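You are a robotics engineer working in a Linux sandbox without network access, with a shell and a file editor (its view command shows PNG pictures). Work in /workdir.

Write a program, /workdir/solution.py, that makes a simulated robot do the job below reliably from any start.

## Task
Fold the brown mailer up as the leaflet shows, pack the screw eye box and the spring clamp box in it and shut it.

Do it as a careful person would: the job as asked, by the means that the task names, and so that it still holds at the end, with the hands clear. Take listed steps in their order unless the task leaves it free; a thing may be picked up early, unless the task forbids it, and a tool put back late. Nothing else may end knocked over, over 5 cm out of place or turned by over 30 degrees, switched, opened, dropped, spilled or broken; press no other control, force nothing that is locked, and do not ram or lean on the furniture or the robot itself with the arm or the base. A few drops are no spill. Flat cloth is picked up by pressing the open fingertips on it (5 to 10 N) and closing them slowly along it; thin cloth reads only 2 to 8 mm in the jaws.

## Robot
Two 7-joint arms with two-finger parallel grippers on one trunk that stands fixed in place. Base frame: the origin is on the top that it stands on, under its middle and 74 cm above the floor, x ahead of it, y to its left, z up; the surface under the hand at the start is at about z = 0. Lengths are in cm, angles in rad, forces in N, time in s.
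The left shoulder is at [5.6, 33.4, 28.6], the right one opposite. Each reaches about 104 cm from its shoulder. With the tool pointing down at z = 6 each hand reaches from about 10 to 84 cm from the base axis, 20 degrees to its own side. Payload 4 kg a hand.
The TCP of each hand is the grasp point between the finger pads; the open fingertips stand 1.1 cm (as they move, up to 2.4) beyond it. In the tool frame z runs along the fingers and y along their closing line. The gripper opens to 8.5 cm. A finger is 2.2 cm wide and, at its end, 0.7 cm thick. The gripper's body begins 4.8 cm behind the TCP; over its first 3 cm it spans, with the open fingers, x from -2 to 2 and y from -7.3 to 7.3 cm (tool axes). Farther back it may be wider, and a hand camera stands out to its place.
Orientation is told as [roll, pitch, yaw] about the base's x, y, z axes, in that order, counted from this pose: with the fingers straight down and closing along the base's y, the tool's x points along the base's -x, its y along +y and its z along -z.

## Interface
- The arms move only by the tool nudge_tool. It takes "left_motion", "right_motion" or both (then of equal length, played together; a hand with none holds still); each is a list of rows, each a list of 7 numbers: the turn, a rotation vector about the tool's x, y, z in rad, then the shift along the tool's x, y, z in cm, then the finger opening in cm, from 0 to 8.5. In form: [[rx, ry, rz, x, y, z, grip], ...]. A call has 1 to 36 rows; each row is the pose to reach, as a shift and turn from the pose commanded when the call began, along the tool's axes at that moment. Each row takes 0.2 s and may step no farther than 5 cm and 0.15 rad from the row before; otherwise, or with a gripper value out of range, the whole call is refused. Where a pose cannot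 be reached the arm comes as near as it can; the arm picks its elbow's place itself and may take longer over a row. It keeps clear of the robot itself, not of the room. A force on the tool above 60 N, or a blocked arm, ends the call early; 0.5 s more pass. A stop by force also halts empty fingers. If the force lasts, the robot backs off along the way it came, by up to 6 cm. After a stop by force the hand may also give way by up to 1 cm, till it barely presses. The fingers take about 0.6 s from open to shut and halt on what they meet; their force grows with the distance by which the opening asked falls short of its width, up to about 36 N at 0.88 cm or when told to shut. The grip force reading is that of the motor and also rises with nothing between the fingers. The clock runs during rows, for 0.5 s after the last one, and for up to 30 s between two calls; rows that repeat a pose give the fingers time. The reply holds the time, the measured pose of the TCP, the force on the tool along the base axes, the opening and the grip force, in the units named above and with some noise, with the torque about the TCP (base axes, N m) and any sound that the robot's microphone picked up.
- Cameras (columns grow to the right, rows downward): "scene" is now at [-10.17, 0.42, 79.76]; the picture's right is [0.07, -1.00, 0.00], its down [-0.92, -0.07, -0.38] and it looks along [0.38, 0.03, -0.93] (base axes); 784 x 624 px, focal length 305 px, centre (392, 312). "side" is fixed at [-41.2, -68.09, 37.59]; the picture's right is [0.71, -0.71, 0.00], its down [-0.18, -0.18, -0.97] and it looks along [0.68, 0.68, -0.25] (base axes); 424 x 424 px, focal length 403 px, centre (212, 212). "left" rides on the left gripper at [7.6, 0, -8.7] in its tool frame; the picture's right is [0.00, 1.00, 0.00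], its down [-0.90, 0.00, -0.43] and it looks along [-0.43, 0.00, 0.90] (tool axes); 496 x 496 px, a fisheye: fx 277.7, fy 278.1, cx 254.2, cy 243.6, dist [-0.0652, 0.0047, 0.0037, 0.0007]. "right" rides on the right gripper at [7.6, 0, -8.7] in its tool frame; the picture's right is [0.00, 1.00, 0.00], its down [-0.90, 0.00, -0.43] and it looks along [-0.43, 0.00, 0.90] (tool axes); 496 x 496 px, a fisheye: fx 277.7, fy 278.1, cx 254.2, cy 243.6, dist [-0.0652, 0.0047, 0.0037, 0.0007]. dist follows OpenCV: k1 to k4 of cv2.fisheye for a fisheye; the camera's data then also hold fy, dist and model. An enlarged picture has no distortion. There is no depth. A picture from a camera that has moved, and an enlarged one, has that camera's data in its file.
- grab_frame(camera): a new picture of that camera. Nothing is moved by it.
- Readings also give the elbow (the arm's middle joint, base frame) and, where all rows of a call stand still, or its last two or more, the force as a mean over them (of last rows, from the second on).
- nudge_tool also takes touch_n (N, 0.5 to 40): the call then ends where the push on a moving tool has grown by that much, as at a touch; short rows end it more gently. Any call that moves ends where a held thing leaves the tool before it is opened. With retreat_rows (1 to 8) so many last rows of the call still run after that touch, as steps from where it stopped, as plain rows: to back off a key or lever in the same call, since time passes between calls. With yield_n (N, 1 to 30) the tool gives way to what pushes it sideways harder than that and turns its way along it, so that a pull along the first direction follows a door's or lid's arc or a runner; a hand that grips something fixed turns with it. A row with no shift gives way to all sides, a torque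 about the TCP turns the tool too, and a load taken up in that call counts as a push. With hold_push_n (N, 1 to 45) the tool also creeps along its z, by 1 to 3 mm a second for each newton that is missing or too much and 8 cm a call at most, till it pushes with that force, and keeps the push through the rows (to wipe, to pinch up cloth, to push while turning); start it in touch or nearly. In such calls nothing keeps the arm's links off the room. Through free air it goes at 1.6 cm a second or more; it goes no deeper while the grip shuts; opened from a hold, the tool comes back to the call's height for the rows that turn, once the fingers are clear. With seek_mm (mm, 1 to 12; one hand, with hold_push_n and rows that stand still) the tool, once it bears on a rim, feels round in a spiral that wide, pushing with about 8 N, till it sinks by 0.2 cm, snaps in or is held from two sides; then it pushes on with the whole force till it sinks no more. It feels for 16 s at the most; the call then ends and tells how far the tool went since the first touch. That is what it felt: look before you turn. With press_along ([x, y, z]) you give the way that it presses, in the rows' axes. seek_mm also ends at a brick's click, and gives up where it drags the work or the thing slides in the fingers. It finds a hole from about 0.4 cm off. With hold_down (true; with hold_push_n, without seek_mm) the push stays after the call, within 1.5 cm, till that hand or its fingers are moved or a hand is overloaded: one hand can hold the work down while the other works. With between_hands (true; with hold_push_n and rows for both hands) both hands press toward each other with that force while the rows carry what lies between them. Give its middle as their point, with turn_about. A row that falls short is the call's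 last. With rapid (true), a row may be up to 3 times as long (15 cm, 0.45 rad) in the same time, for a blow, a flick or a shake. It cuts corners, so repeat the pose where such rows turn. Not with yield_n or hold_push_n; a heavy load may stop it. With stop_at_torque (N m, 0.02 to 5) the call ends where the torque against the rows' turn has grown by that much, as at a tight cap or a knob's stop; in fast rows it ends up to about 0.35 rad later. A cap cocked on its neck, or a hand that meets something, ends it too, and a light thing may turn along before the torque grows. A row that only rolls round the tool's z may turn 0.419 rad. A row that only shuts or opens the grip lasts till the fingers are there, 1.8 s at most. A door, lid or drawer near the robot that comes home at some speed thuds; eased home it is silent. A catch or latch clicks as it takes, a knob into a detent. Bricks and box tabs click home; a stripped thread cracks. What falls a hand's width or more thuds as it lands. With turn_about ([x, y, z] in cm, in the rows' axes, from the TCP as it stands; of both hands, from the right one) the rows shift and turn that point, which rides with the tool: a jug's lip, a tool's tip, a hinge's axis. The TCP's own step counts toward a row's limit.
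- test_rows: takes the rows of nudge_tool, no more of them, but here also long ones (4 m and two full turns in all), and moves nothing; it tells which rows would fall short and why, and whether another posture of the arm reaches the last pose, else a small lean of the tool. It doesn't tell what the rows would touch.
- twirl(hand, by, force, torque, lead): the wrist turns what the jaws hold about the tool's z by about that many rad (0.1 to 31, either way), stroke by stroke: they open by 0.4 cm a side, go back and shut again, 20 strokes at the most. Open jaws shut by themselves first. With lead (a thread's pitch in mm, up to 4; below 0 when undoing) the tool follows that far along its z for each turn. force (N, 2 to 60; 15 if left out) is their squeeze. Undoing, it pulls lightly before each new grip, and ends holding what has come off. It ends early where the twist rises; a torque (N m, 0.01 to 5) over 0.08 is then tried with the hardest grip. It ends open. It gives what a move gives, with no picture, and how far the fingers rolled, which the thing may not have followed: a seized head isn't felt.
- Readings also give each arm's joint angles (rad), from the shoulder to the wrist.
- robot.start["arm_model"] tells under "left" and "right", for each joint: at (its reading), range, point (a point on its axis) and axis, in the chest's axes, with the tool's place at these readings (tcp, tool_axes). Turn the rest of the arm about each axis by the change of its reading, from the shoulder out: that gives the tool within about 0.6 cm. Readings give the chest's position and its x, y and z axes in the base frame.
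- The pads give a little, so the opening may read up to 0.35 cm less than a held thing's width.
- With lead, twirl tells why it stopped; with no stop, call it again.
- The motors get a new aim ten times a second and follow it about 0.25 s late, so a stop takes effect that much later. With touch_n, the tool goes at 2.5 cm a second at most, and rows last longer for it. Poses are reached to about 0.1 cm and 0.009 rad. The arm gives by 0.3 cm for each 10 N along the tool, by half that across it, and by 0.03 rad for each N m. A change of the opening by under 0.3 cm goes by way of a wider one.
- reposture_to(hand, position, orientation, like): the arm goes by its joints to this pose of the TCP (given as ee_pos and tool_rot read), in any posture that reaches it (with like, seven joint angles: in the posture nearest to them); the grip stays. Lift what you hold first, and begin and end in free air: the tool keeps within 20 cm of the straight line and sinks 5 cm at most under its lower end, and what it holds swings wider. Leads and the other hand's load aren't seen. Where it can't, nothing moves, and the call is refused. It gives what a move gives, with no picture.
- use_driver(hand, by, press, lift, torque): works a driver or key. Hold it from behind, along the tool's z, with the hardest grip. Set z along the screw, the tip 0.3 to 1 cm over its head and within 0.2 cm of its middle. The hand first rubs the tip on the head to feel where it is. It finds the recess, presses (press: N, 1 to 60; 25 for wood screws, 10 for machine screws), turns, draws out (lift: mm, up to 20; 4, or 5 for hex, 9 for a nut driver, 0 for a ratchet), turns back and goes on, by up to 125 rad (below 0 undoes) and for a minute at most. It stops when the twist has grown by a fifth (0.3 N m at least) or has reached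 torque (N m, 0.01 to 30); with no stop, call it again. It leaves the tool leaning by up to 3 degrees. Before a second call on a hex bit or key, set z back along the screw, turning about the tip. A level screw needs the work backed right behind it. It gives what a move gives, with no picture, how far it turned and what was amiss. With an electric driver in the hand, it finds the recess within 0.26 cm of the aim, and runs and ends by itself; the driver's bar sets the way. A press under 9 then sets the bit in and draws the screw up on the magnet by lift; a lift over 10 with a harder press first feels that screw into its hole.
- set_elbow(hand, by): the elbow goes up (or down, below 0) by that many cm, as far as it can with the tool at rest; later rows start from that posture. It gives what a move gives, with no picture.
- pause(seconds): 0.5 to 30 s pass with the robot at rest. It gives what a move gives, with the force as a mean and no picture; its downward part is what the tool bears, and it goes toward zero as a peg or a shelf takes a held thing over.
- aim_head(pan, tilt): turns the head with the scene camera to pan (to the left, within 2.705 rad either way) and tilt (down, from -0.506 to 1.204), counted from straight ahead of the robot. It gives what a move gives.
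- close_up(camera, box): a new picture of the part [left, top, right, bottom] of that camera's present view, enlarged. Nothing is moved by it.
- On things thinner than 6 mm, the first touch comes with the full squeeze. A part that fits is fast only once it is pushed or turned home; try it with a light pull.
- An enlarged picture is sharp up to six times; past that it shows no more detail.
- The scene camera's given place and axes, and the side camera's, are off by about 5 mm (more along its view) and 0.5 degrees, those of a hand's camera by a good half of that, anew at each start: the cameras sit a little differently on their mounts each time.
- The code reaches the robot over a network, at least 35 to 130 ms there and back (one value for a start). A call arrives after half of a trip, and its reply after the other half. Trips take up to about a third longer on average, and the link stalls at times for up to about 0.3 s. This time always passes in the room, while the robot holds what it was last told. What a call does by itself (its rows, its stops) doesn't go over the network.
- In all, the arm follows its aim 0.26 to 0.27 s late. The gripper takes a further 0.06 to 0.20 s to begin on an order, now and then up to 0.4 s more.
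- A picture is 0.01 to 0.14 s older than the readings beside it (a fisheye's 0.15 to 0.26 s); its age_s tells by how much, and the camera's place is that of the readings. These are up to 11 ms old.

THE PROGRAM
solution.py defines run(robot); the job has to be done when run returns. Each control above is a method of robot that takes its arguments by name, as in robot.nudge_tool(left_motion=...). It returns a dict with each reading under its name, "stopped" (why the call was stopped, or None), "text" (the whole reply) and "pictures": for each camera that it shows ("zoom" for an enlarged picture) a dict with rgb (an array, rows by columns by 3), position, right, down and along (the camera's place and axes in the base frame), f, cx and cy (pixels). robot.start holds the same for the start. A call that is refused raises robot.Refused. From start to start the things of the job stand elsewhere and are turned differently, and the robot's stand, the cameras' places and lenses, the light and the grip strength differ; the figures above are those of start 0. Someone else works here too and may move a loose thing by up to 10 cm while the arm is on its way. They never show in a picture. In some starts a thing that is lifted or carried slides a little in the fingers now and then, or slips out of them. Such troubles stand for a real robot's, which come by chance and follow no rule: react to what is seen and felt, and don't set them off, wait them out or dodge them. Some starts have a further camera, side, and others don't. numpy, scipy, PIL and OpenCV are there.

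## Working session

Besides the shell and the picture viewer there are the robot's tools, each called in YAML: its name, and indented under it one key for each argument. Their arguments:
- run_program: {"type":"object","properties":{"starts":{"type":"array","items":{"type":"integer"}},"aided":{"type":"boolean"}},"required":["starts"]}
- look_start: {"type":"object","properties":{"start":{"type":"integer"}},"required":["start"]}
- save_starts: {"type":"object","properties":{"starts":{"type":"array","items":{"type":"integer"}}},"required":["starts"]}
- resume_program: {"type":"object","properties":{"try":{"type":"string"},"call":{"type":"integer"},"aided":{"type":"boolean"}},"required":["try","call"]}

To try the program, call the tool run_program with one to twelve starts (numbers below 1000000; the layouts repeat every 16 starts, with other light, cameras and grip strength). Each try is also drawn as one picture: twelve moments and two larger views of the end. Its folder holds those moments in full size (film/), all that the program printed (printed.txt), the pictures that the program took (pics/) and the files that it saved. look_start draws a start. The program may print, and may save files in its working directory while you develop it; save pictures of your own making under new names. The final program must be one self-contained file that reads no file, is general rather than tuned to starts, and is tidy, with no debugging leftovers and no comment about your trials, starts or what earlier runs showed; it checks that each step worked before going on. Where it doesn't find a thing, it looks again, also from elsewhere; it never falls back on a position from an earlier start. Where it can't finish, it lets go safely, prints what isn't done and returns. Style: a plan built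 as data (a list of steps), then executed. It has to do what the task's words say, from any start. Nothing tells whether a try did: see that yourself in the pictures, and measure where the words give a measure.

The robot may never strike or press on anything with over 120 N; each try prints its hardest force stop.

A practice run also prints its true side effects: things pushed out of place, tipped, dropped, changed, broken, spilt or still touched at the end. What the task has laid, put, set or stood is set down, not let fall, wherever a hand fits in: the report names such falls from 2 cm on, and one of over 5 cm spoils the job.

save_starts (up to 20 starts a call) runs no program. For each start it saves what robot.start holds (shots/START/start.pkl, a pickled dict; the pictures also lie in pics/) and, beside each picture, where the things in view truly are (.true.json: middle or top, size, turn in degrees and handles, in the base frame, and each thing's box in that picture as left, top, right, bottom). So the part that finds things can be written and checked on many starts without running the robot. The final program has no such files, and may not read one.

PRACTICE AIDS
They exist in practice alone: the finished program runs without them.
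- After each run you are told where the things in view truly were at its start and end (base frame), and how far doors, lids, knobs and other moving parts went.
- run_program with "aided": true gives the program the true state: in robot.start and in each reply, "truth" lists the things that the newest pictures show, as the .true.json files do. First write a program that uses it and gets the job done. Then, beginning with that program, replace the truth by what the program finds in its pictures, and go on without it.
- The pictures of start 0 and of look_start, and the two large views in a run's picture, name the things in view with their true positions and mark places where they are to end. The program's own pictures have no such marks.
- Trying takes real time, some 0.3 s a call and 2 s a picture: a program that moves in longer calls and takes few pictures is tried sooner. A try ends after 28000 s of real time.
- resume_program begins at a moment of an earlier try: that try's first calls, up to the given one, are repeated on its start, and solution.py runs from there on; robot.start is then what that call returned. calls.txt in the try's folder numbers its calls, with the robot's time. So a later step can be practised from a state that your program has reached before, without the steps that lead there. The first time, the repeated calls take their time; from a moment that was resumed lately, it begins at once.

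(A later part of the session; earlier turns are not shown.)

View /workdir/runs/063_start1/film.png

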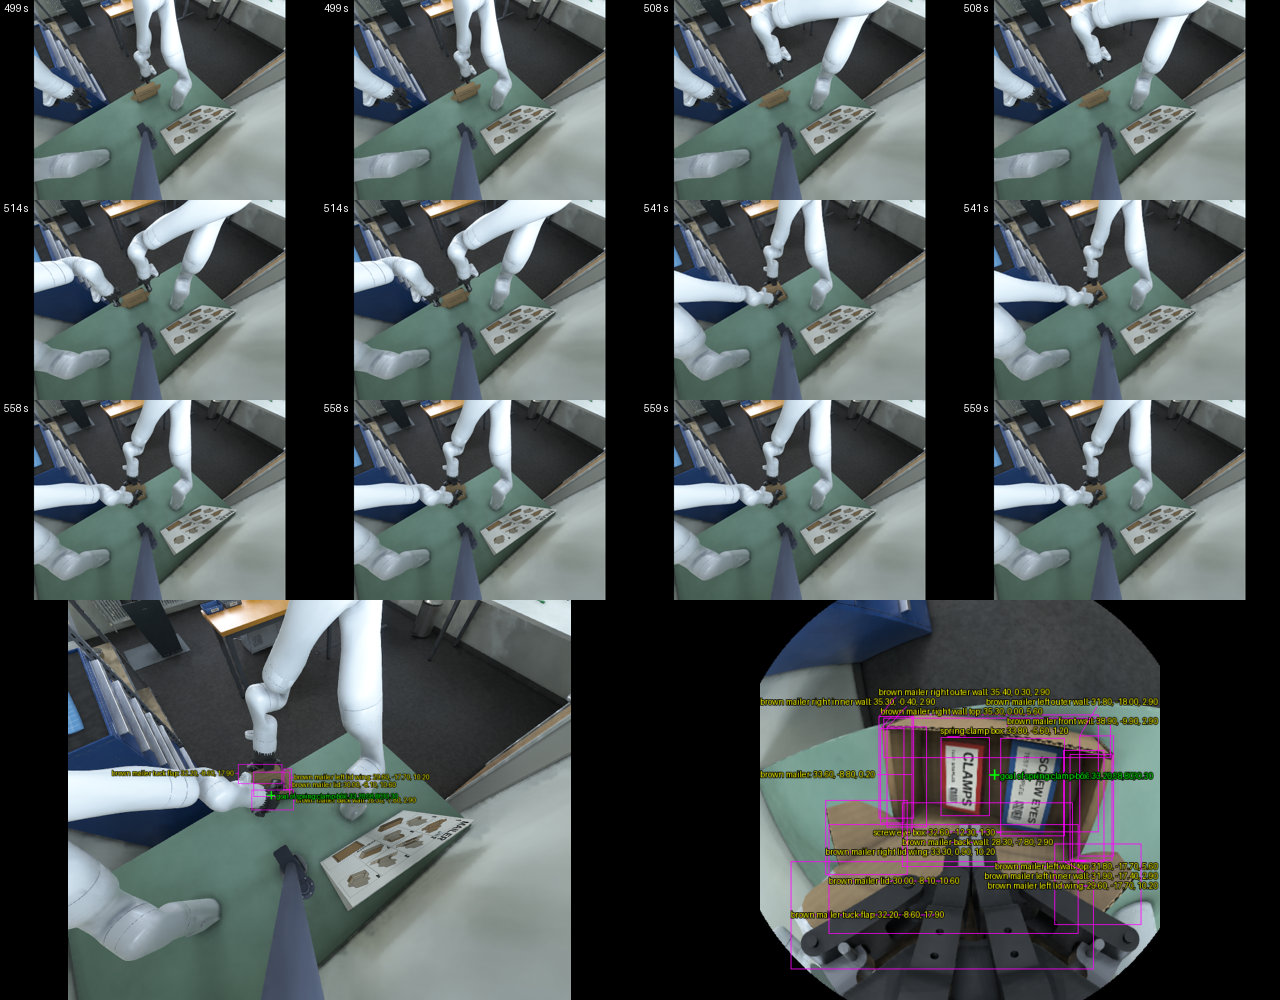

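```bash
cd /workdir
cat src/e_planner.py; grep -n "def shut" -A42 old/src_ctx7/d_stages.py
```

```text
# ---------------------------------------------------------------- planning

def penalty(slack):
    """The cost of a margin, counted in cells of carrying."""
    return np.where(slack <= -2, np.inf, 40 * np.exp(-np.clip(slack, -2, 20)))


def key_stances(steps):
    """The stances of both hands wherever one of them has moved on noticeably."""
    now = {}
    for _, paths, _ in steps:
        for i in range(max(map(len, paths.values()), default=0)):
            moved = {hand: s for hand, path in paths.items() for s in path[i:i + 1] if hand not in now
                     or norm(s.tip - now[hand].tip) + 20 * abs(s.axes - now[hand].axes).max() > 4}
            if moved:
                now.update(moved)
                yield list(moved), dict(now)


def box_discs(pose):
    return to_world(pose, [(-2.3, 0, 0), (2.3, 0, 0)])


class Planner:
    """Chooses where the mailer lies for each stage, which hand does what, and how it gets there.

    A state is a cell of a grid of poses and a grasp: none, or the work hand and side of a held mailer.
    """
    GRASPS = [None] + list(itertools.product(HANDS, (1, -1)))
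    CELL = vec(2, 2, 10)
    TAKE, LEAVE, START_CARRY, START_DRAG, DRAG, CLEAR_AWAY = 14, 4, 3, 25, 4, 30
    BOX_RADIUS = 4.2

    def __init__(self, room, poses, tasks):
        self.room, self.poses, self.tasks = room, dict(poses), tasks
        self.loose = [task.choices[0]["name"] for task in tasks if task.stage is pack]
        self.low = np.minimum(vec(4, -52, -180), poses[MAILER] // self.CELL * self.CELL) + poses[MAILER] % self.CELL
        high = np.maximum(vec(52, 52, 180), poses[MAILER] + [1, 1, 0])
        axes = [np.arange(*span) for span in zip(self.low, high, self.CELL)]
        self.size = tuple(map(len, axes))
        self.grid = pose_grid(*axes)
        self.solved, self.holding = {}, {}

    def cell(self, poses):
        return np.ravel_multi_index(np.rint((poses - self.low) / self.CELL).astype(int).T, self.size, mode="wrap")

    def arm_cost(self, steps, poses, cost):
        """Adds the cost of the arms' margins in these steps, at each of the poses."""
        slack, twists = np.full((3, len(poses)), 20.0), np.zeros((2, len(poses)))
        alive = np.flatnonzero(cost < np.inf)
        for moved, stances in key_stances(steps):
            if not len(alive):
                break
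            postures = {hand: Posture(hand, placed(s, poses[alive])) for hand, s in stances.items()}
            margins = {}
            for hand in moved:
                row, posture = HANDS.index(hand), postures[hand]
                wound_through = abs(posture.last_joint - twists[row, alive]) > 180
                margins[row], twists[row, alive] = posture.room_slack(self.room) - 99 * wound_through, posture.last_joint
            if len(postures) == 2:
                a, b = postures.values()
                margins[2] = ball_gap(a.limbs, a.limb_radii, b.limbs, b.limb_radii) * 1.5 - 1.5
            for row, margin in margins.items():
                slack[row, alive] = np.minimum(slack[row, alive], margin)
            alive = alive[slack[:, alive].min(0) > -2]
        return cost + penalty(slack).sum(0)

    def card_cost(self, points, supports, cost):
        """Adds the cost of the card's margins: to the room, to the table's edge and to the loose boxes."""
        cost = cost + penalty(self.room.inset(to_world(self.grid, supports)).min(1))
        alive = np.flatnonzero(cost < np.inf)
        world = to_world(self.grid[alive], points)
        low = world[:, points[:, 2] < 2.5]
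        cost[alive] += penalty(self.room.gap(world, card=True).min(1)) - np.minimum(self.room.inset(low).min(1), 0)
        for name in self.loose:
            gap = np.min([norm(low - disc).min(1) for disc in box_discs(self.poses[name])], 0)
            cost[alive] += (gap < self.BOX_RADIUS + 0.5) * self.CLEAR_AWAY / 3
        return cost

    def hold_costs(self, high):
        """For each grasp, the arm's cost of holding the wall and of taking or leaving it."""
        if high not in self.holding:
            on_table = np.where(self.room.inset(self.grid * [1, 1, 0]) > 3, 0, np.inf)
            self.holding[high] = [np.array([self.arm_cost(cast(steps, *grasp), self.grid, on_table)
                                            for grasp in self.GRASPS[1:]])
                                  for steps in ([step("take", hold=wall_grip(high))], take_wall(high, 70))]
        return self.holding[high]

    def best_grip(self, name, hand, leans):
        """The cheapest grip on a loose box where it lies, and its cost."""
        grips = [box_grip(name, lean, end) for lean in leans for end in (0, 180)]
        costs = [self.arm_cost(cast(pick_box(name, grip, 9), hand), self.poses[name][None], vec(lean / 10))[0]
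                 for grip, lean in zip(grips, np.repeat(leans, 2))]
        return min(costs), grips[np.argmin(costs)]

    def fetch_cost(self, hand, name, lean, **_):
        direct = self.best_grip(name, hand, [lean])[0] + penalty(norm(self.grid[:, :2] - self.poses[name][:2]) - 20)
        return direct, self.best_grip(name, hand, range(0, 50, 8))[0] + self.CLEAR_AWAY

    def solve(self, tasks, folds):
        """The cost to finish from every state, the ways to go on, and the costs of moving between states."""
        key = tuple(task.name for task in tasks)
        if not tasks:
            return np.zeros((len(self.GRASPS), len(self.grid))), None, None, None
        if key in self.solved:
            return self.solved[key]
        floor = level(PANELS["floor"].outline, 0)
        lying = self.card_cost(card_points(folds), floor, np.zeros(len(self.grid)))
        value, ways = np.full((len(self.GRASPS), len(self.grid)), np.inf), []
        for task in (task for task in tasks if task.rank == tasks[0].rank):
            for choice, hand in itertools.product(task.choices, HANDS):
                stage = task.stage(folds, **choice)
                steps = cast(stage.steps, hand, choice["side"])
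                holding = cast([step("take", hold=wall_grip(self.is_filled(tasks)))], hand, choice["side"]) * stage.held_before
                cost = self.arm_cost(holding + steps, self.grid, np.where(lying < np.inf, 0, np.inf))
                pressed = [path[0].tip for action, paths, _ in steps if action == "press" for path in paths.values()]
                cost = self.card_cost(stage.sweep, [*floor, *pressed], cost)
                if task.stage is pack:
                    cost += np.minimum(*self.fetch_cost(hand, **choice))
                grasp = self.GRASPS.index((hand, choice["side"]))
                before, after = grasp * stage.held_before, grasp * stage.held_after
                cost += self.solve([other for other in tasks if other is not task], stage.folds)[0][after]
                value[before] = np.minimum(value[before], cost)
                ways.append((cost, before, after, task, choice, hand, stage._replace(steps=steps)))
        hold, regrip = self.hold_costs(self.is_filled(tasks))
        regrip = regrip + (0 if folds else np.inf)
        toll = lying / 4 + np.vstack([np.full(len(self.grid), np.inf if folds else self.DRAG), 1 + hold / 4])
        self.solved[key] = self.spread(value, toll, regrip), ways, toll, regrip
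        return self.solved[key]

    @staticmethod
    def is_filled(tasks):
        return sum(task.stage is pack for task in tasks) < len(BOXES)

    def spread(self, value, toll, regrip):
        cross = ndimage.generate_binary_structure(3, 1)[None]
        while True:
            beside = ndimage.minimum_filter(np.pad(value.reshape(-1, *self.size), [(0, 0)] * 3 + [(1, 1)], "wrap"),
                                            footprint=cross, mode="nearest")[..., 1:-1]
            better = np.minimum(value, beside.reshape(value.shape) + toll)
            better[0] = np.minimum(better[0], (better[1:] + regrip).min(0) + self.TAKE)
            better[1:] = np.minimum(better[1:], better[0] + regrip + self.LEAVE)
            if (better == value).all():
                return value
            value = better

    def straighten(self, path, toll):
        """Drops the corners of a path of poses where the straight line is no tighter."""
        line = np.linspace(path[0], path[-1], len(path))
        if len(path) < 4 or toll[self.cell(line)].sum() < 1.15 * toll[self.cell(np.array(path))].sum():
            return [path[-1]]
        corner = 1 + np.argmax(norm((path - line) / self.CELL)[1:-1])
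        return self.straighten(path[:corner + 1], toll) + self.straighten(path[corner:], toll)

    def plan(self, folds):
        """The steps that finish the job."""
        tasks, pose, held = self.tasks, self.poses[MAILER], 0
        steps, path, swept, clearing = [], [pose], [], []
        if self.solve(tasks, folds)[0][held, self.cell(pose)] == np.inf:
            raise Trouble("the arms cannot work on the mailer where it lies")
        while tasks:
            value, ways, toll, regrip = self.solve(tasks, folds)
            cell, high = self.cell(pose), self.is_filled(tasks)
            saved = 1e-6 if len(path) > 1 else self.START_CARRY if folds else self.START_DRAG
            moves = [(way[0][cell] - saved, "work", way) for way in ways if way[1] == held]
            moves += [(value[held, self.cell(pose + shift)] + toll[held, cell], "shift", shift)
                      for shift in (*np.diag(self.CELL), *np.diag(-self.CELL))]
            moves += [(value[0, cell] + regrip[held - 1, cell] + self.LEAVE, "regrip", 0)] if held else [
                (value[i + 1, cell] + cost + self.TAKE, "regrip", i + 1) for i, cost in enumerate(regrip[:, cell])]
            _, kind, detail = min(moves, key=lambda move: move[0])
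            swept.append(to_world(pose, card_points(folds)))
            if kind == "shift":
                pose = pose + detail
                path.append(pose)
                continue
            if len(path) > 1:
                steps += self.transport(path, toll[held], self.GRASPS[held], high)
                path = [pose]
            if kind == "regrip":
                new = cast(leave_wall(high) if held else take_wall(high, folds["front"]), *self.GRASPS[held or detail])
                steps += new if held else self.make_way(new, pose) + new
                held = detail
            else:
                _, _, held, task, choice, hand, stage = detail
                new = stage.steps
                if task.stage is pack:
                    clearing += self.clear_away(hand, choice, cell, np.vstack(swept))
                    name = choice["name"]
                    pick = cast(pick_box(name, self.best_grip(name, hand, [choice["lean"]])[1], 4), hand)
                    steps += self.make_way(new, pose, self.world_stances(pick, self.poses[name])) + pick
                steps += new + [step("finish", task=task, folds=stage.folds)]
                swept.append(to_world(pose, stage.sweep))
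                tasks, folds = [other for other in tasks if other is not task], stage.folds
            swept += [Posture(hand, s).balls()[0] for hand, s in self.world_stances(new, pose)]
        return clearing + steps

    @staticmethod
    def world_stances(steps, pose):
        return [(hand, placed(stances[hand], pose)) for moved, stances in key_stances(steps) for hand in moved]

    def make_way(self, steps, pose, more=()):
        """Parks the hand that these steps leave idle."""
        busy = [*more, *self.world_stances(steps, pose)]
        return [step("park", hand=OTHER[busy[0][0]], clear_of=[s for _, s in busy])]

    def transport(self, path, toll, grasp, high):
        corners = self.straighten(path, toll)
        if grasp is None:
            return [step("drag", goal=corner) for corner in corners]
        grips = [placed(mirrored(wall_grip(high), grasp[1]), pose) for pose in path]
        return [step("park", hand=grasp[0], clear_of=grips), step("carry", corners=[path[0], *corners])]

    def clear_away(self, hand, choice, cell, swept):
        """Steps that first set a box aside, if it lies in the mailer's way or cannot be packed from where it is."""
        name, swept = choice["name"], cKDTree(swept[swept[:, 2] < 4] * [1, 1, 0])
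        direct, indirect = self.fetch_cost(hand, **choice)
        if direct[cell] <= indirect and swept.query(box_discs(self.poses[name]))[0].min() > self.BOX_RADIUS:
            return []
        grip, width = self.best_grip(name, hand, range(0, 50, 8))[1], BOXES[name][1]
        pick, spots = cast(pick_box(name, grip, 4), hand), self.grid * [1, 1, 0]
        cost = penalty(self.room.inset(spots) - 5) + penalty(self.room.gap(spots) - 6)
        cost += penalty(swept.query(spots)[0] - 6) + penalty(norm(spots - spots[cell]) - 20)
        cost += norm(spots[:, :2] - self.poses[name][:2]) / 6 + abs(wrap(self.grid[:, 2] - self.poses[name][2])) / 60
        for other in set(self.loose) - {name}:
            cost += penalty(norm(spots[:, :2] - self.poses[other][:2]) - 13)
        cost = self.arm_cost(pick, self.grid, cost)
        cost = np.min([self.arm_cost(cast(pick_box(name, box_grip(name, choice["lean"], end), 9), hand), self.grid, cost)
                       for end in (0, 180)], 0)
        if cost.min() == np.inf:
            raise Trouble(f"there is no free place for the {name}")
        spot = self.grid[cost.argmin()]
        down = placed(grip, spot)
        put = cast([step("reach", work=above(down, 4), frame=None),
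                    step("move", work=shifted(down, 0.1 * UP), frame=None, pace=1.5),
                    step("leave", at=spot),
                    step("move", work=[opened(down, width + 2)] * 3 + [above(opened(down, width + 2), 6)], frame=None)],
                   hand)
        way = self.make_way(put, vec(0, 0, 0), self.world_stances(pick, self.poses[name]))
        self.poses[name] = spot
        return way + pick + put

277:def shut(folds, side):
278-    """Both hands fold the wings in and tilt the lid; one then lowers it while the other guides the flap in."""
279-    def wing(angle, lid=0, grip=0.0, draw=0.0):
280-        s = swung(stance((10.8, 0, 5.8), tool(0), grip), rz(-angle), vec(8.2, 0, 0))
281-        return shifted(on_lid(s, lid), draw=draw)
282-
283-    def both(action, path, **options):
284-        return step(action, work=path, hold=[mirrored(s) for s in path], **options)
285-
286-    def on_top(lid, gap=0.0):
287-        touched = LID_HINGE + rx(lid) @ vec(-3.5, 0.15 + gap, np.interp(lid, [70, 90], [7, 9]))
288-        return stance(touched + [0, 1.1, 0.1], tool(-90, -12))
289-
290-    def guide(v, z):
291-        return stance((4, v - 1.1, z), tool(-90, 12))
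292-
293-    drawn = wing(90, 42, 2.5, 4.2)
294-    away = [wing(90, 42, 2.5)] * 3 + [drawn, shifted(drawn, (4.5, 0, 0.5), grip=1)]
295-    steps = [
296-        both("reach", [wing(0, 0, 4.5, 6)]),
297-        step("look"),
298-        both("move", [wing(0, 0, 4.5, 6), wing(0, 0, 4.5), wing(0, 0, 1.5), wing(0), wing(0)]),
299-        both("feel", [wing(0)], what="wing"),
300-        both("move", [wing(a) for a in (15, 30, 45, 60, 75, 93)]
301-             + [wing(93, 10), wing(93, 20), wing(92, 31), wing(90, 42)]),
302-        step("move", hold=[mirrored(s) for s in away] + [stance((-13, 2, 14), tool(-90, -5)), on_top(42, 2), on_top(42)],
303-             pace=3),
304-        step("move", work=away + [stance((12, -5, 19), tool(-90, 5)), guide(-3, 19)], pace=3),
305-        step("move", hold=[on_top(lid) for lid in (44, 46, 48, 50, 53, 58, 63, 69, 75)],
306-             work=[guide(*place) for place in ((-3, 16), (-4, 13), (-4.7, 10.5), (-5.3, 8.5), (-5.2, 7.2), (-4.6, 6.4),
307-                                               (-4.4, 6.3), (-4.5, 6.3), (-4.9, 6.3))], pace=0.8),
308-        step("move", work=[guide(-6.5, 7), guide(-7, 12)]),
309-        step("move", hold=[on_top(82), on_top(89)], pace=0.6),
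310-        step("press", hold=on_top(90), force=7),
311-        step("move", hold=on_top(90, 6)),
312-    ]
313-    after = {**folds, "front": 90, "back": 90, "lid": 90, "flap": 90, ("wing", 1): 90, ("wing", -1): 90}
314-    return Stage(steps, after, card_points(folds), False, False)
315-
316-
317-def choices(**options):
318-    return [dict(zip(options, values)) for values in itertools.product(*options.values())]
319-
```

```bash
cd /workdir && cat src/b_vision.py; cat dev.py; cat gg.py; cat /tmp/a.py
```

```text
# ---------------------------------------------------------------- seeing

CAMERAS = ("scene", "left", "right")


class Picture:
    def __init__(self, camera, data):
        self.camera, self.data = camera, data
        self.position = np.array(data["position"], float)
        self.axes = np.array([data["right"], data["down"], data["along"]], float)
        rgb = cv2.GaussianBlur(np.asarray(data["rgb"], np.float32), (0, 0), 1.0) + 6
        self.light = rgb.mean(2)
        self.tint = np.log(rgb[..., [0, 2]] / rgb[..., [1]])
        green = (self.tint.sum(2) < -0.2) & (self.tint[..., 0] < -0.05) & (self.light > 50)
        table_tint = np.median(self.tint[green], 0) if green.sum() > 500 else (-0.2, -0.11)
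        red, blue = np.moveaxis(self.tint - table_tint, 2, 0)
        self.masks = {
            "table": (abs(red + blue) < 0.12) & (abs(red - blue) < 0.27) & (red < 0.16) & (self.light > 30),
            MAILER: (red - blue > 0.3) & (red > 0.2) & (red < 0.7) & (red + blue < 0.36) & (self.light > 30),
            "screw eye box": (blue > 0.38) & (blue - red > 0.42) & (self.light > 25),
            "spring clamp box": (red > 0.62) & (red + blue > 0.62) & (self.light > 25),
        }

    def project(self, points, error=np.zeros(6)):
        """Pixels of points, for a camera that sits off by this shift and turn along its own axes."""
        data = self.data
        seen = ((points - self.position) @ self.axes.T - error[:3]) @ turn(error[3:])
        flat = seen[..., :2] / np.maximum(seen[..., 2:], 1e-3)
        if data.get("model") == "fisheye":
            angle = np.arctan(norm(flat))
            flat = unit(flat) * (angle * np.polyval([*data["dist"][::-1], 1], angle ** 2))[..., None]
        return np.clip(flat * [data["f"], data.get("fy", data["f"])] + [data["cx"], data["cy"]], -9000, 9000)

    def on_plane(self, pixel, z):
        data = self.data
        flat = (pixel - vec(data["cx"], data["cy"])) / data["f"]
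        if data.get("model") == "fisheye":
            angles = np.linspace(0, 1.5, 100)
            radii = angles * np.polyval([*data["dist"][::-1], 1], angles ** 2)
            flat = unit(flat) * np.tan(np.interp(norm(flat), radii, angles))
        ray = vec(*flat, 1) @ self.axes
        return self.position + ray * (z - self.position[2]) / min(ray[2], -1e-3)

    def scale(self, points):
        return self.data["f"] / norm(points - self.position)


def sample(image, pixels, order=0):
    return ndimage.map_coordinates(image.astype(np.float32), [pixels[..., 1], pixels[..., 0]], order=order)


def pose_grid(xs, ys, yaws):
    return np.stack(np.meshgrid(xs, ys, yaws, indexing="ij"), -1).reshape(-1, 3).astype(float)


class Gauge:
    """Finds poses in pictures, and learns from them how the cameras sit on their mounts."""

    def __init__(self):
        self.errors = np.zeros((3, 6))
        self.spread = np.diag(np.square([0.5, 0.5, 1, 0.5, 0.5, 0.5] + [0.3, 0.3, 0.5, 0.3, 0.3, 0.3] * 2))

    def error(self, picture):
        return self.errors[CAMERAS.index(picture.camera)]

    def cover(self, pictures, colour, points):
        """For each picture, which of the points show this colour, and which the bare table."""
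        pixels = [picture.project(points, self.error(picture)) for picture in pictures]
        return [np.array([sample(picture.masks[kind], px) for picture, px in zip(pictures, pixels)])
                for kind in (colour, "table")]

    def search(self, pictures, shape, around, reach, swing):
        """The pose near this one at which the shape covers most of its colour and least of the table."""
        step, turn_step = reach / 7, max(swing / 24, 5)
        for _ in range(3):
            points = (shape.edge + (0.2 + step / 2) * shape.inward)[::max(1, len(shape.edge) // 130)]
            shifts = np.arange(-reach, reach + 1e-6, step)
            poses = around + pose_grid(shifts, shifts, np.arange(-swing, swing + 1e-6, turn_step))
            own, table = self.cover(pictures, shape.name, to_world(poses, points))
            around = poses[(own - 2 * table).mean((0, 2)).argmax()]
            reach, swing, step, turn_step = 2 * step, 2 * turn_step, step / 2.5, turn_step / 2.5
        return around

    def edges(self, picture, error, shape, pose, reach):
        """Outline points that meet the table in the picture: index, outward normal and pixel found."""
        def project(points):
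            return picture.project(to_world(pose, points), error)

        pixels = project(shape.edge)
        normal = unit(project(shape.edge + 0.1 * shape.tangent) - pixels)[:, ::-1] * [1, -1]
        normal *= np.sign(dot(normal, pixels - project(shape.edge + 0.1 * shape.inward)))[:, None]
        scale = picture.scale(to_world(pose, shape.edge))[:, None]
        drawn = np.zeros(np.multiply(picture.light.shape, 3), np.uint8)
        for outline in shape.outlines:
            cv2.fillPoly(drawn, [np.round(project(outline) * 3).astype(np.int32)], 1)
        keep = (pixels > 4).all(1) & (pixels < np.subtract(picture.light.shape[::-1], 5)).all(1)
        for gap in (0.6, 0.3 * scale, 0.6 * scale, scale):
            keep &= sample(drawn, (pixels + normal * gap) * 3) == 0
        pixels, normal, scale = pixels[keep], normal[keep], scale[keep]
        blur = np.maximum(2.5, 0.25 * scale)
        count = int(4 * reach * np.median(scale / blur)) + 5 if keep.any() else 5
        rays = pixels[:, None] + (np.arange(-count, count + 1) * blur / 4)[..., None] * normal[:, None]
        tint = np.stack([sample(picture.tint[..., i], rays, 1) for i in (0, 1)], -1)
        meets = sample(picture.masks[shape.name], rays)[:, :-8] * sample(picture.masks["table"], rays)[:, 8:]
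        change = meets * norm(tint[:, 2:-6] - tint[:, 6:-2])
        weight = change ** 2 * (abs(np.arange(change.shape[1]) - change.argmax(1)[:, None]) <= 3)
        found = weight.sum(1) > 0
        seen = (weight[..., None] * rays[:, 4:-4]).sum(1)[found] / weight.sum(1)[found, None]
        return np.flatnonzero(keep)[found], (normal / scale)[found], seen

    def fit(self, pictures, shape, guess):
        """Fits the outline. Gives the pose and the bent shape, or None where the pictures do not bear them out."""
        creases = CREASES if shape.name == MAILER and shape.folds else []
        angles = [shape.folds.get(crease, 0) for crease in creases]
        prior = np.r_[self.errors.ravel(), guess, angles]
        trust = np.diag(np.r_[np.zeros(18), 1, 1, 0.1, np.where(np.isin(angles, (0, 90)), 0.3, 0.015)])
        trust[:18, :18] = np.linalg.inv(self.spread)
        slots = [slice(6 * CAMERAS.index(p.camera), 6 * CAMERAS.index(p.camera) + 6) for p in pictures]
        state = prior.copy()
        for reach in (2.2, 1.6, 1.0, 0.6, 0.5)[not creases:]:
            found = [self.edges(p, state[slot], shape, state[18:21], reach) for p, slot in zip(pictures, slots)]
            swings = np.reshape([shape.bent({crease: angle + 1}).edge - shape.edge for crease, angle in zip(creases, angles)],
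                                (-1, *shape.edge.shape))

            def misses(x):
                points = to_world(x[18:21], shape.edge + np.tensordot(x[21:] - angles, swings, 1))
                return np.concatenate([dot(p.project(points[index], x[slot]) - seen, normal)
                                       for p, slot, (index, normal, seen) in zip(pictures, slots, found)])

            slopes = (np.array([misses(state + 0.01 * e) for e in np.eye(len(state))]) - misses(state)).T / 0.01
            for _ in range(4):
                miss = misses(state)
                weighted = slopes.T * 25 / (1 + (miss / (0.25 * reach)) ** 2) ** 2
                total = trust + weighted @ slopes
                state = state - np.linalg.solve(total, trust @ (state - prior) + weighted @ miss)
            angles = state[21:]
            shape = shape.bent(dict(zip(creases, angles)))
        inside = to_world(state[18:21], shape.edge + 0.5 * shape.inward)
        bare = max(sample(p.masks["table"], p.project(inside, state[slot])).mean() for p, slot in zip(pictures, slots))
        self.quality = (abs(miss) < 0.15).sum(), len(miss), bare
        if (abs(miss) < 0.15).sum() < max(14, 0.55 * len(miss)) or bare > 0.1:
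            return None
        if shape.name == MAILER:
            self.errors = state[:18].reshape(3, 6)
            self.spread = np.linalg.inv(total)[:18, :18] + np.eye(18) * 0.01 ** 2
        return state[18:21], shape

    def swing(self, pictures, shape, pose, creases):
        """Turns these creases, one by one, to where the shape covers clearly more card and less table."""
        def area(bent):
            total = 0
            for picture, gain in zip(pictures, gains):
                drawn = np.zeros(gain.shape, np.uint8)
                for outline in bent.outlines[::2]:
                    cv2.fillPoly(drawn, [np.rint(picture.project(to_world(pose, outline), self.error(picture))).astype(np.int32)], 1)
                total += gain[drawn > 0].sum() / picture.scale(pose * [1, 1, 0]) ** 2
            return total

        gains = [picture.masks[MAILER] - 2.0 * picture.masks["table"] for picture in pictures]
        for crease in creases:
            options = [(shape.bent({crease: shape.folds.get(crease, 0) + by}), by) for by in range(-96, 97, 12)]
            shape = max(options, key=lambda option: area(option[0]) - 0.1 * abs(option[1]) - 4 * bool(option[1]))[0]
        return shape

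    def find(self, pictures, shape, room, area):
        """Looks for the shape wherever a patch of its colour, of about this area in cm2, lies on the table."""
        patches = []
        for picture in pictures:
            mask = cv2.morphologyEx(picture.masks[shape.name].astype(np.uint8), cv2.MORPH_CLOSE, np.ones((5, 5)))
            _, _, stats, middles = cv2.connectedComponentsWithStats(mask)
            for size, middle in zip(stats[1:, cv2.CC_STAT_AREA], middles[1:]):
                place = picture.on_plane(middle, 0.5)
                share = size / picture.scale(place) ** 2 / area
                if 0.1 < share < 4 and room.inset(place) > -2:
                    patches.append((size, *place[:2]))
        for _, x, y in sorted(patches, reverse=True)[:4]:
            guess = self.search(pictures, shape, vec(x, y, 0), 0.55 * area ** 0.5, 180)
            found = self.fit(pictures, shape, guess)
            if found:
                return found
        return None


def to_segment(points, a, b):
    t = np.clip((points - a) @ (b - a) / dot(b - a, b - a), 0, 1)
    return norm(points - a - t[..., None] * (b - a))


# The robot's own fixed parts, as capsules: two arm bases and the camera pole with its foot.
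MOUNTS = [(vec(6, y, z0), vec(6, y, z1), r) for y in (33, -33) for z0, z1, r in ((0, 20, 5.2), (26, 29, 8))] + [
    (vec(0, 0, 0), vec(0, 0, 5), 5.6), (vec(-8, 0, 9), vec(4.5, 0, 9), 3.8), (vec(0, 0, 10), vec(-17, 0, 78), 3),
    (vec(-14, -5, 80), vec(-14, 5, 80), 9)]


class Room:
    """The table, the walls by it and the leaflet stand, from the scene camera's pictures."""
    LOW, SIZE = vec(-40, -100, 0), (150, 200, 85)
    STAND_WIDTH, STAND_DEPTH, STAND_HEIGHT, STAND_SLOPE = 42, 20, 27, 64
    ELBOW_PLAY = 0.06  # The elbows stray, so a wall's margin grows with the height.

    def __init__(self, pictures, robot_balls):
        self.cells = np.moveaxis(np.indices(self.SIZE, np.float32), 0, -1) + self.LOW.astype(np.float32)
        self.ground = ground = self.cells[:, :, 0]
        self.seen, self.green = np.zeros((2, *self.SIZE[:2]), bool)
        light = np.zeros(self.SIZE[:2])
        balls = list(robot_balls) + [(p, r) for a, b, r in MOUNTS[:-1] for p in np.linspace(a, b, 14)]
        for picture in pictures:
            pixels = picture.project(ground)
            green = sample(picture.masks["table"], pixels) > 0
            clear = sample(picture.light, pixels) > 0
            rays = unit(ground - picture.position)
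            for middle, radius in balls:
                clear &= norm(np.cross(rays, middle - picture.position)) > radius + 1.5
            light[clear] = sample(picture.light, pixels)[clear]
            self.seen |= clear
            self.green |= ndimage.binary_opening(green, np.ones((3, 3)))
        labels, count = ndimage.label(ndimage.binary_dilation(self.green, iterations=8))
        self.green &= labels == 1 + np.argmax(ndimage.sum(self.green, labels, range(1, count + 1)))
        middle, size, angle = cv2.minAreaRect(ground[self.green, :2].astype(np.float32))
        self.sides = [(n, n @ vec(*middle, 0) + size[i % 2] / 2) for i, n in enumerate(rz(angle + 90 * np.arange(4))[..., 0])]
        self.walls = []
        for normal, offset in self.sides:
            beyond = ground @ normal - offset
            strip = self.seen & (beyond > 2) & (beyond < 8) & (beyond > -self.inset(ground) - 0.01)
            if strip.sum() > 30 and np.median(light[strip]) > 0.75 * np.median(light[self.green & self.seen]):
                self.walls.append((normal, offset))
        self.stand = self.field = None

    def inset(self, points):
        """How far points lie inside the table's edge."""
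        return np.min([offset - points @ normal for normal, offset in self.sides], 0)

    def find_stand(self, blank):
        """The stand is the large thing on the table that is not the blank; its foot is its longest border."""
        other = (self.seen & ~self.green & (self.inset(self.ground) > 1)).astype(np.uint8)
        for outline in blank:
            corners = np.round(outline - self.LOW)[:, 1::-1].astype(np.int32)
            cv2.fillPoly(other, [corners], 0)
            cv2.polylines(other, [corners], True, 0, 2)
        other = ndimage.binary_opening(other, np.ones((3, 3)))
        other &= ndimage.binary_dilation(ndimage.binary_opening(other, np.ones((8, 8))), iterations=3)
        border = self.ground[other & ndimage.binary_dilation(self.green, iterations=2)]
        if other.sum() < 150 or len(border) < 20:
            return
        best = 0
        for yaw in range(360):
            across, depth = (border @ rz(yaw))[:, :2].T
            front = np.percentile(depth, 3)
            foot = across[depth < front + 1.5]
            if len(foot) * np.ptp(foot) > best:
                best = len(foot) * np.ptp(foot)
                half = max(np.ptp(foot) / 2, self.STAND_WIDTH - np.ptp(foot) / 2)
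                self.stand = vec(*(rz(yaw) @ vec((foot.min() + foot.max()) / 2, front - 0.5, 0))[:2], yaw), half

    def map_out(self, blank):
        self.find_stand(blank)
        gaps = [to_segment(self.cells, a, b) - r for a, b, r in MOUNTS]
        gaps += [offset - 1 - self.cells @ (normal + self.ELBOW_PLAY * UP) for normal, offset in self.walls]
        if self.stand:
            u, v, z = np.moveaxis(to_local(self.stand[0], self.cells), -1, 0)
            side = abs(u) - self.stand[1]
            profile = np.max([z * cos(self.STAND_SLOPE) - v * sin(self.STAND_SLOPE), -v,
                              z - self.STAND_HEIGHT, v - self.STAND_DEPTH], 0)
            gaps.append(np.where((side > 0) & (profile > 0), np.hypot(side, profile), np.maximum(side, profile)))
        self.field = np.min(gaps, 0).astype(np.float32)
        self.flat_field = np.min([np.full(self.SIZE[:2], 50)] + [gap[..., 0] for gap in gaps[len(MOUNTS):]], 0)

    def gap(self, points, card=False):
        """The distance to the nearest obstacle. Card that lies flat slides under the robot's mounts."""
        i, j, k = np.moveaxis(np.clip(np.rint(points - self.LOW).astype(int), 0, np.subtract(self.SIZE, 1)), -1, 0)
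        return np.where(k < 2, self.flat_field[i, j], self.field[i, j, k]) if card else self.field[i, j, k]



# ======== dev layer
import pickle, traceback, time, sys
np.set_printoptions(precision=2, suppress=True, linewidth=200)
def LOG(*a):
    with open("log.txt", "a") as f: print(*a, file=f)
class Spy:
    def __init__(s, robot):
        s.r, s.start, s.Refused, s.n, s.T, s.clock = robot, robot.start, robot.Refused, 0, {}, 0
        s.note(robot.start)
    def note(s, rep):
        s.clock = rep.get("clock", s.clock)
        for t in rep.get("truth") or (): s.T[t["name"].replace("brown mailer ", "")] = t
    def __getattr__(s, name):
        def call(**kw):
            try: rep = getattr(s.r, name)(**kw)
            except s.Refused as e: s.n += 1; LOG("   REFUSED", s.n, name, e); raise
            s.n += 1; s.note(rep)
            if name in ("nudge_tool", "reposture_to"):
                for l in rep["text"].split("\n"):
                    if not l.startswith(("clock", "left_", "right_", "chest", "head pan", "left joints", "right joints", "stops so far", "touch")): LOG("   !", s.n, l[:200])
                with open("q.txt", "a") as f:
                    for h in HANDS: print(int(h == "left"), *rep[h + "_ee_pos"], *rep[h + "_tool_rot"], *rep[h + "_joint angles"], *rep[h + "_elbow"], s.n, file=f)
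            return rep
        return call
    def pose(s, name):
        t = s.T.get("brown mailer" if name == MAILER else name)
        return vec(*t["centre"][:2], t.get("yaw", 0)) if t else np.full(3, np.nan)
    def angles(s):
        return " ".join("".join(w[0] for w in k.split()).upper() + f"={t['now']:.0f}" for k, t in sorted(s.T.items()) if abs(t.get("now", 0) - s.__dict__.setdefault("A", {}).get(k, 0)) > 2.5 and not s.A.update({k: t["now"]}))
def spy_on(action):
    plain = getattr(Worker, action)
    def wrapped(w, paths, *a, **kw):
        r = w.robot
        try: return plain(w, paths, *a, **kw)
        except Trouble as e:
            if not hasattr(e, "told"):
                e.told = 1; LOG("TROUBLE", r.n, w.tasks[0].name if w.tasks else "", action, e); w.troubles = getattr(w, "troubles", 0) + 1
                if w.troubles > MAX_TROUBLES: raise KeyboardInterrupt
            raise
        finally:
            f = kw.get("frame") or MAILER; true = r.pose(f); P = true if true[0] == true[0] else w.poses[f]; o = []
            for h in paths or ():
                m = w.arms.measured(h, w.arms.aim[h].grip)
                o.append(f"{h[0].upper()}{to_local(P, m.tip).round(1)} F{(w.arms.force(h) @ rz(P[2])).round().astype(int)} g{w.arms.width(h):.1f}")
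            d = w.poses[f] - true; d = np.r_[((d * [1, 1, 0]) @ rz(P[2]))[:2], wrap(d[2]) if f == MAILER else wrap(2 * d[2]) / 2].round(1)
            if action not in ("feel", "leave", "park", "find_edge") or sys.exc_info()[0]: LOG(f"#{r.n} t{r.clock:.0f} {action}", kw["task"].name if action == "finish" else "", *o, f"err{d}" if action in ("look", "drag", "carry") or abs(d * [1, 1, .25]).max() > 0.45 else "", r.angles(), "%d/%d,%.2f" % w.gauge.quality if action in ("look", "finish") else "")
            if action in ("finish", "take", "drag", "carry"):
                pickle.dump(dict(tasks=[t.name for t in w.tasks], folds=w.folds, poses=w.poses, errors=w.gauge.errors, spread=w.gauge.spread,
                                 holds={h: (x.name, tuple(x.grip), x.pose) for h, x in w.holds.items()}, room=(w.room.sides, w.room.walls, w.room.stand)), open(f"state{r.n}.pkl", "wb"))
            if action == "finish" and kw["task"].rank >= LAST_RANK and (not w.tasks or w.tasks[0].rank > LAST_RANK) and LAST_RANK < 9: raise KeyboardInterrupt
    setattr(Worker, action, wrapped)
for _a in "look find_edge reach park move press wait feel listen take leave finish carry drag".split(): spy_on(_a)
def ABBR(c): return {"floor": "fl", "front": "FW", "back": "BW", "lid": "L", "flap": "TF"}.get(c) or "LR"[c[1] > 0] + {"front ear": "FE", "back ear": "BE", "wing": "LW", "outer": "OW", "top": "WT", "inner": "IW"}[c[0]]
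_pictures, _sight = Worker.pictures, Worker.sight
def _p(w, *a): w.k = getattr(w, "k", 0) + 1; return _pictures(w, *a)
def _s(w, shape, pics):
    r = w.robot; T = {"".join(x[0] for x in k.split()).upper(): t["now"] for k, t in r.T.items() if "now" in t}
    pickle.dump(dict(k=getattr(w, "k", 0), name=shape.name, folds=shape.folds, last=w.poses.get(shape.name), true=r.pose(shape.name), T=T, errors=w.gauge.errors, spread=w.gauge.spread), open(f"look{r.n}{'' if shape.name == MAILER else shape.name[:2]}.pkl", "wb"))
    f = _sight(w, shape, pics)
    if not f: LOG("   unseen", r.n, shape.name, getattr(w.gauge, "quality", ""))
    elif f[1].folds:
        bad = [f"{ABBR(c)} {a:.0f}/{T[ABBR(c)]:.0f}" for c, a in f[1].folds.items() if abs(a - T.get(ABBR(c), a)) > 9]
        if bad: LOG("   seen/true", *bad)
    return f
Worker.pictures, Worker.sight = _p, _s
if STATE:
    import base64
    S = pickle.loads(base64.b64decode(STATE))
    def _survey(w):
        r = w.room = Room.__new__(Room); r.cells = np.moveaxis(np.indices(r.SIZE, np.float32), 0, -1) + r.LOW.astype(np.float32)
        r.sides, r.walls, r.stand = S["room"]; r.find_stand = lambda b: None; r.map_out(None)
        w.tasks = [t for t in JOB if t.name in S["tasks"]]; w.folds, w.poses, w.gauge.errors, w.gauge.spread = S["folds"], S["poses"], S["errors"], S["spread"]
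        w.holds = {h: Hold(n, Stance(*g), p) for h, (n, g, p) in S["holds"].items()}; w.card = Shape(MAILER, w.folds)
    def _resume(w): _survey(w); w.stand_clear(); w.locate_all(w.pictures())
    Worker.survey = _resume
_run = run
def run(robot):
    r = Spy(robot)
    try: _run(r)
    except KeyboardInterrupt: pass
    except Exception: LOG(traceback.format_exc()); print("CRASH")
    r.A = {}; LOG("END", r.n, r.clock, round(time.process_time()), r.angles())
import glob, geo
exec("".join(open(f).read() for f in sorted(glob.glob("src/*.py"))))
np.set_printoptions(precision=1, suppress=True, linewidth=200)
def near(s, m=0.6, tag="", **a): geo.near(tuple(s), m, tag, **a)
G = np.stack(np.meshgrid(np.arange(-6, 10, .4), np.arange(-8, 8.1, .4), np.arange(0, 36, .4)), -1).reshape(-1, 3)
def skin(g, C={}):
    if g not in C:
        d = np.min(list(geo.sdf(G * [1, 1, -1], np.zeros(3), np.eye(3), g).values()), 0); C[g] = (G * [1, 1, -1])[(d < 0.05) & (d > -0.35)]
    return C[g]
def hands(a, b):
    D = geo.sdf(a.tip + skin(round(a.grip)) @ a.axes.T, *b); k = min(D, key=lambda k: D[k].min()); return f"{k}:{D[k].min():.1f}"
exec(open('gg.py').read())
S=shut({},1).steps; now={}
for i,(a,paths,o) in enumerate(S):
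    for k in range(max(map(len,paths.values()),default=0)):
        old=dict(now); now.update({h:p[min(k,len(p)-1)] for h,p in paths.items()})
        if i>4: print(i,k,[hands(*(blend(old[h],now[h],t) for h in now)) for t in (.5,1)],end="; ")
```

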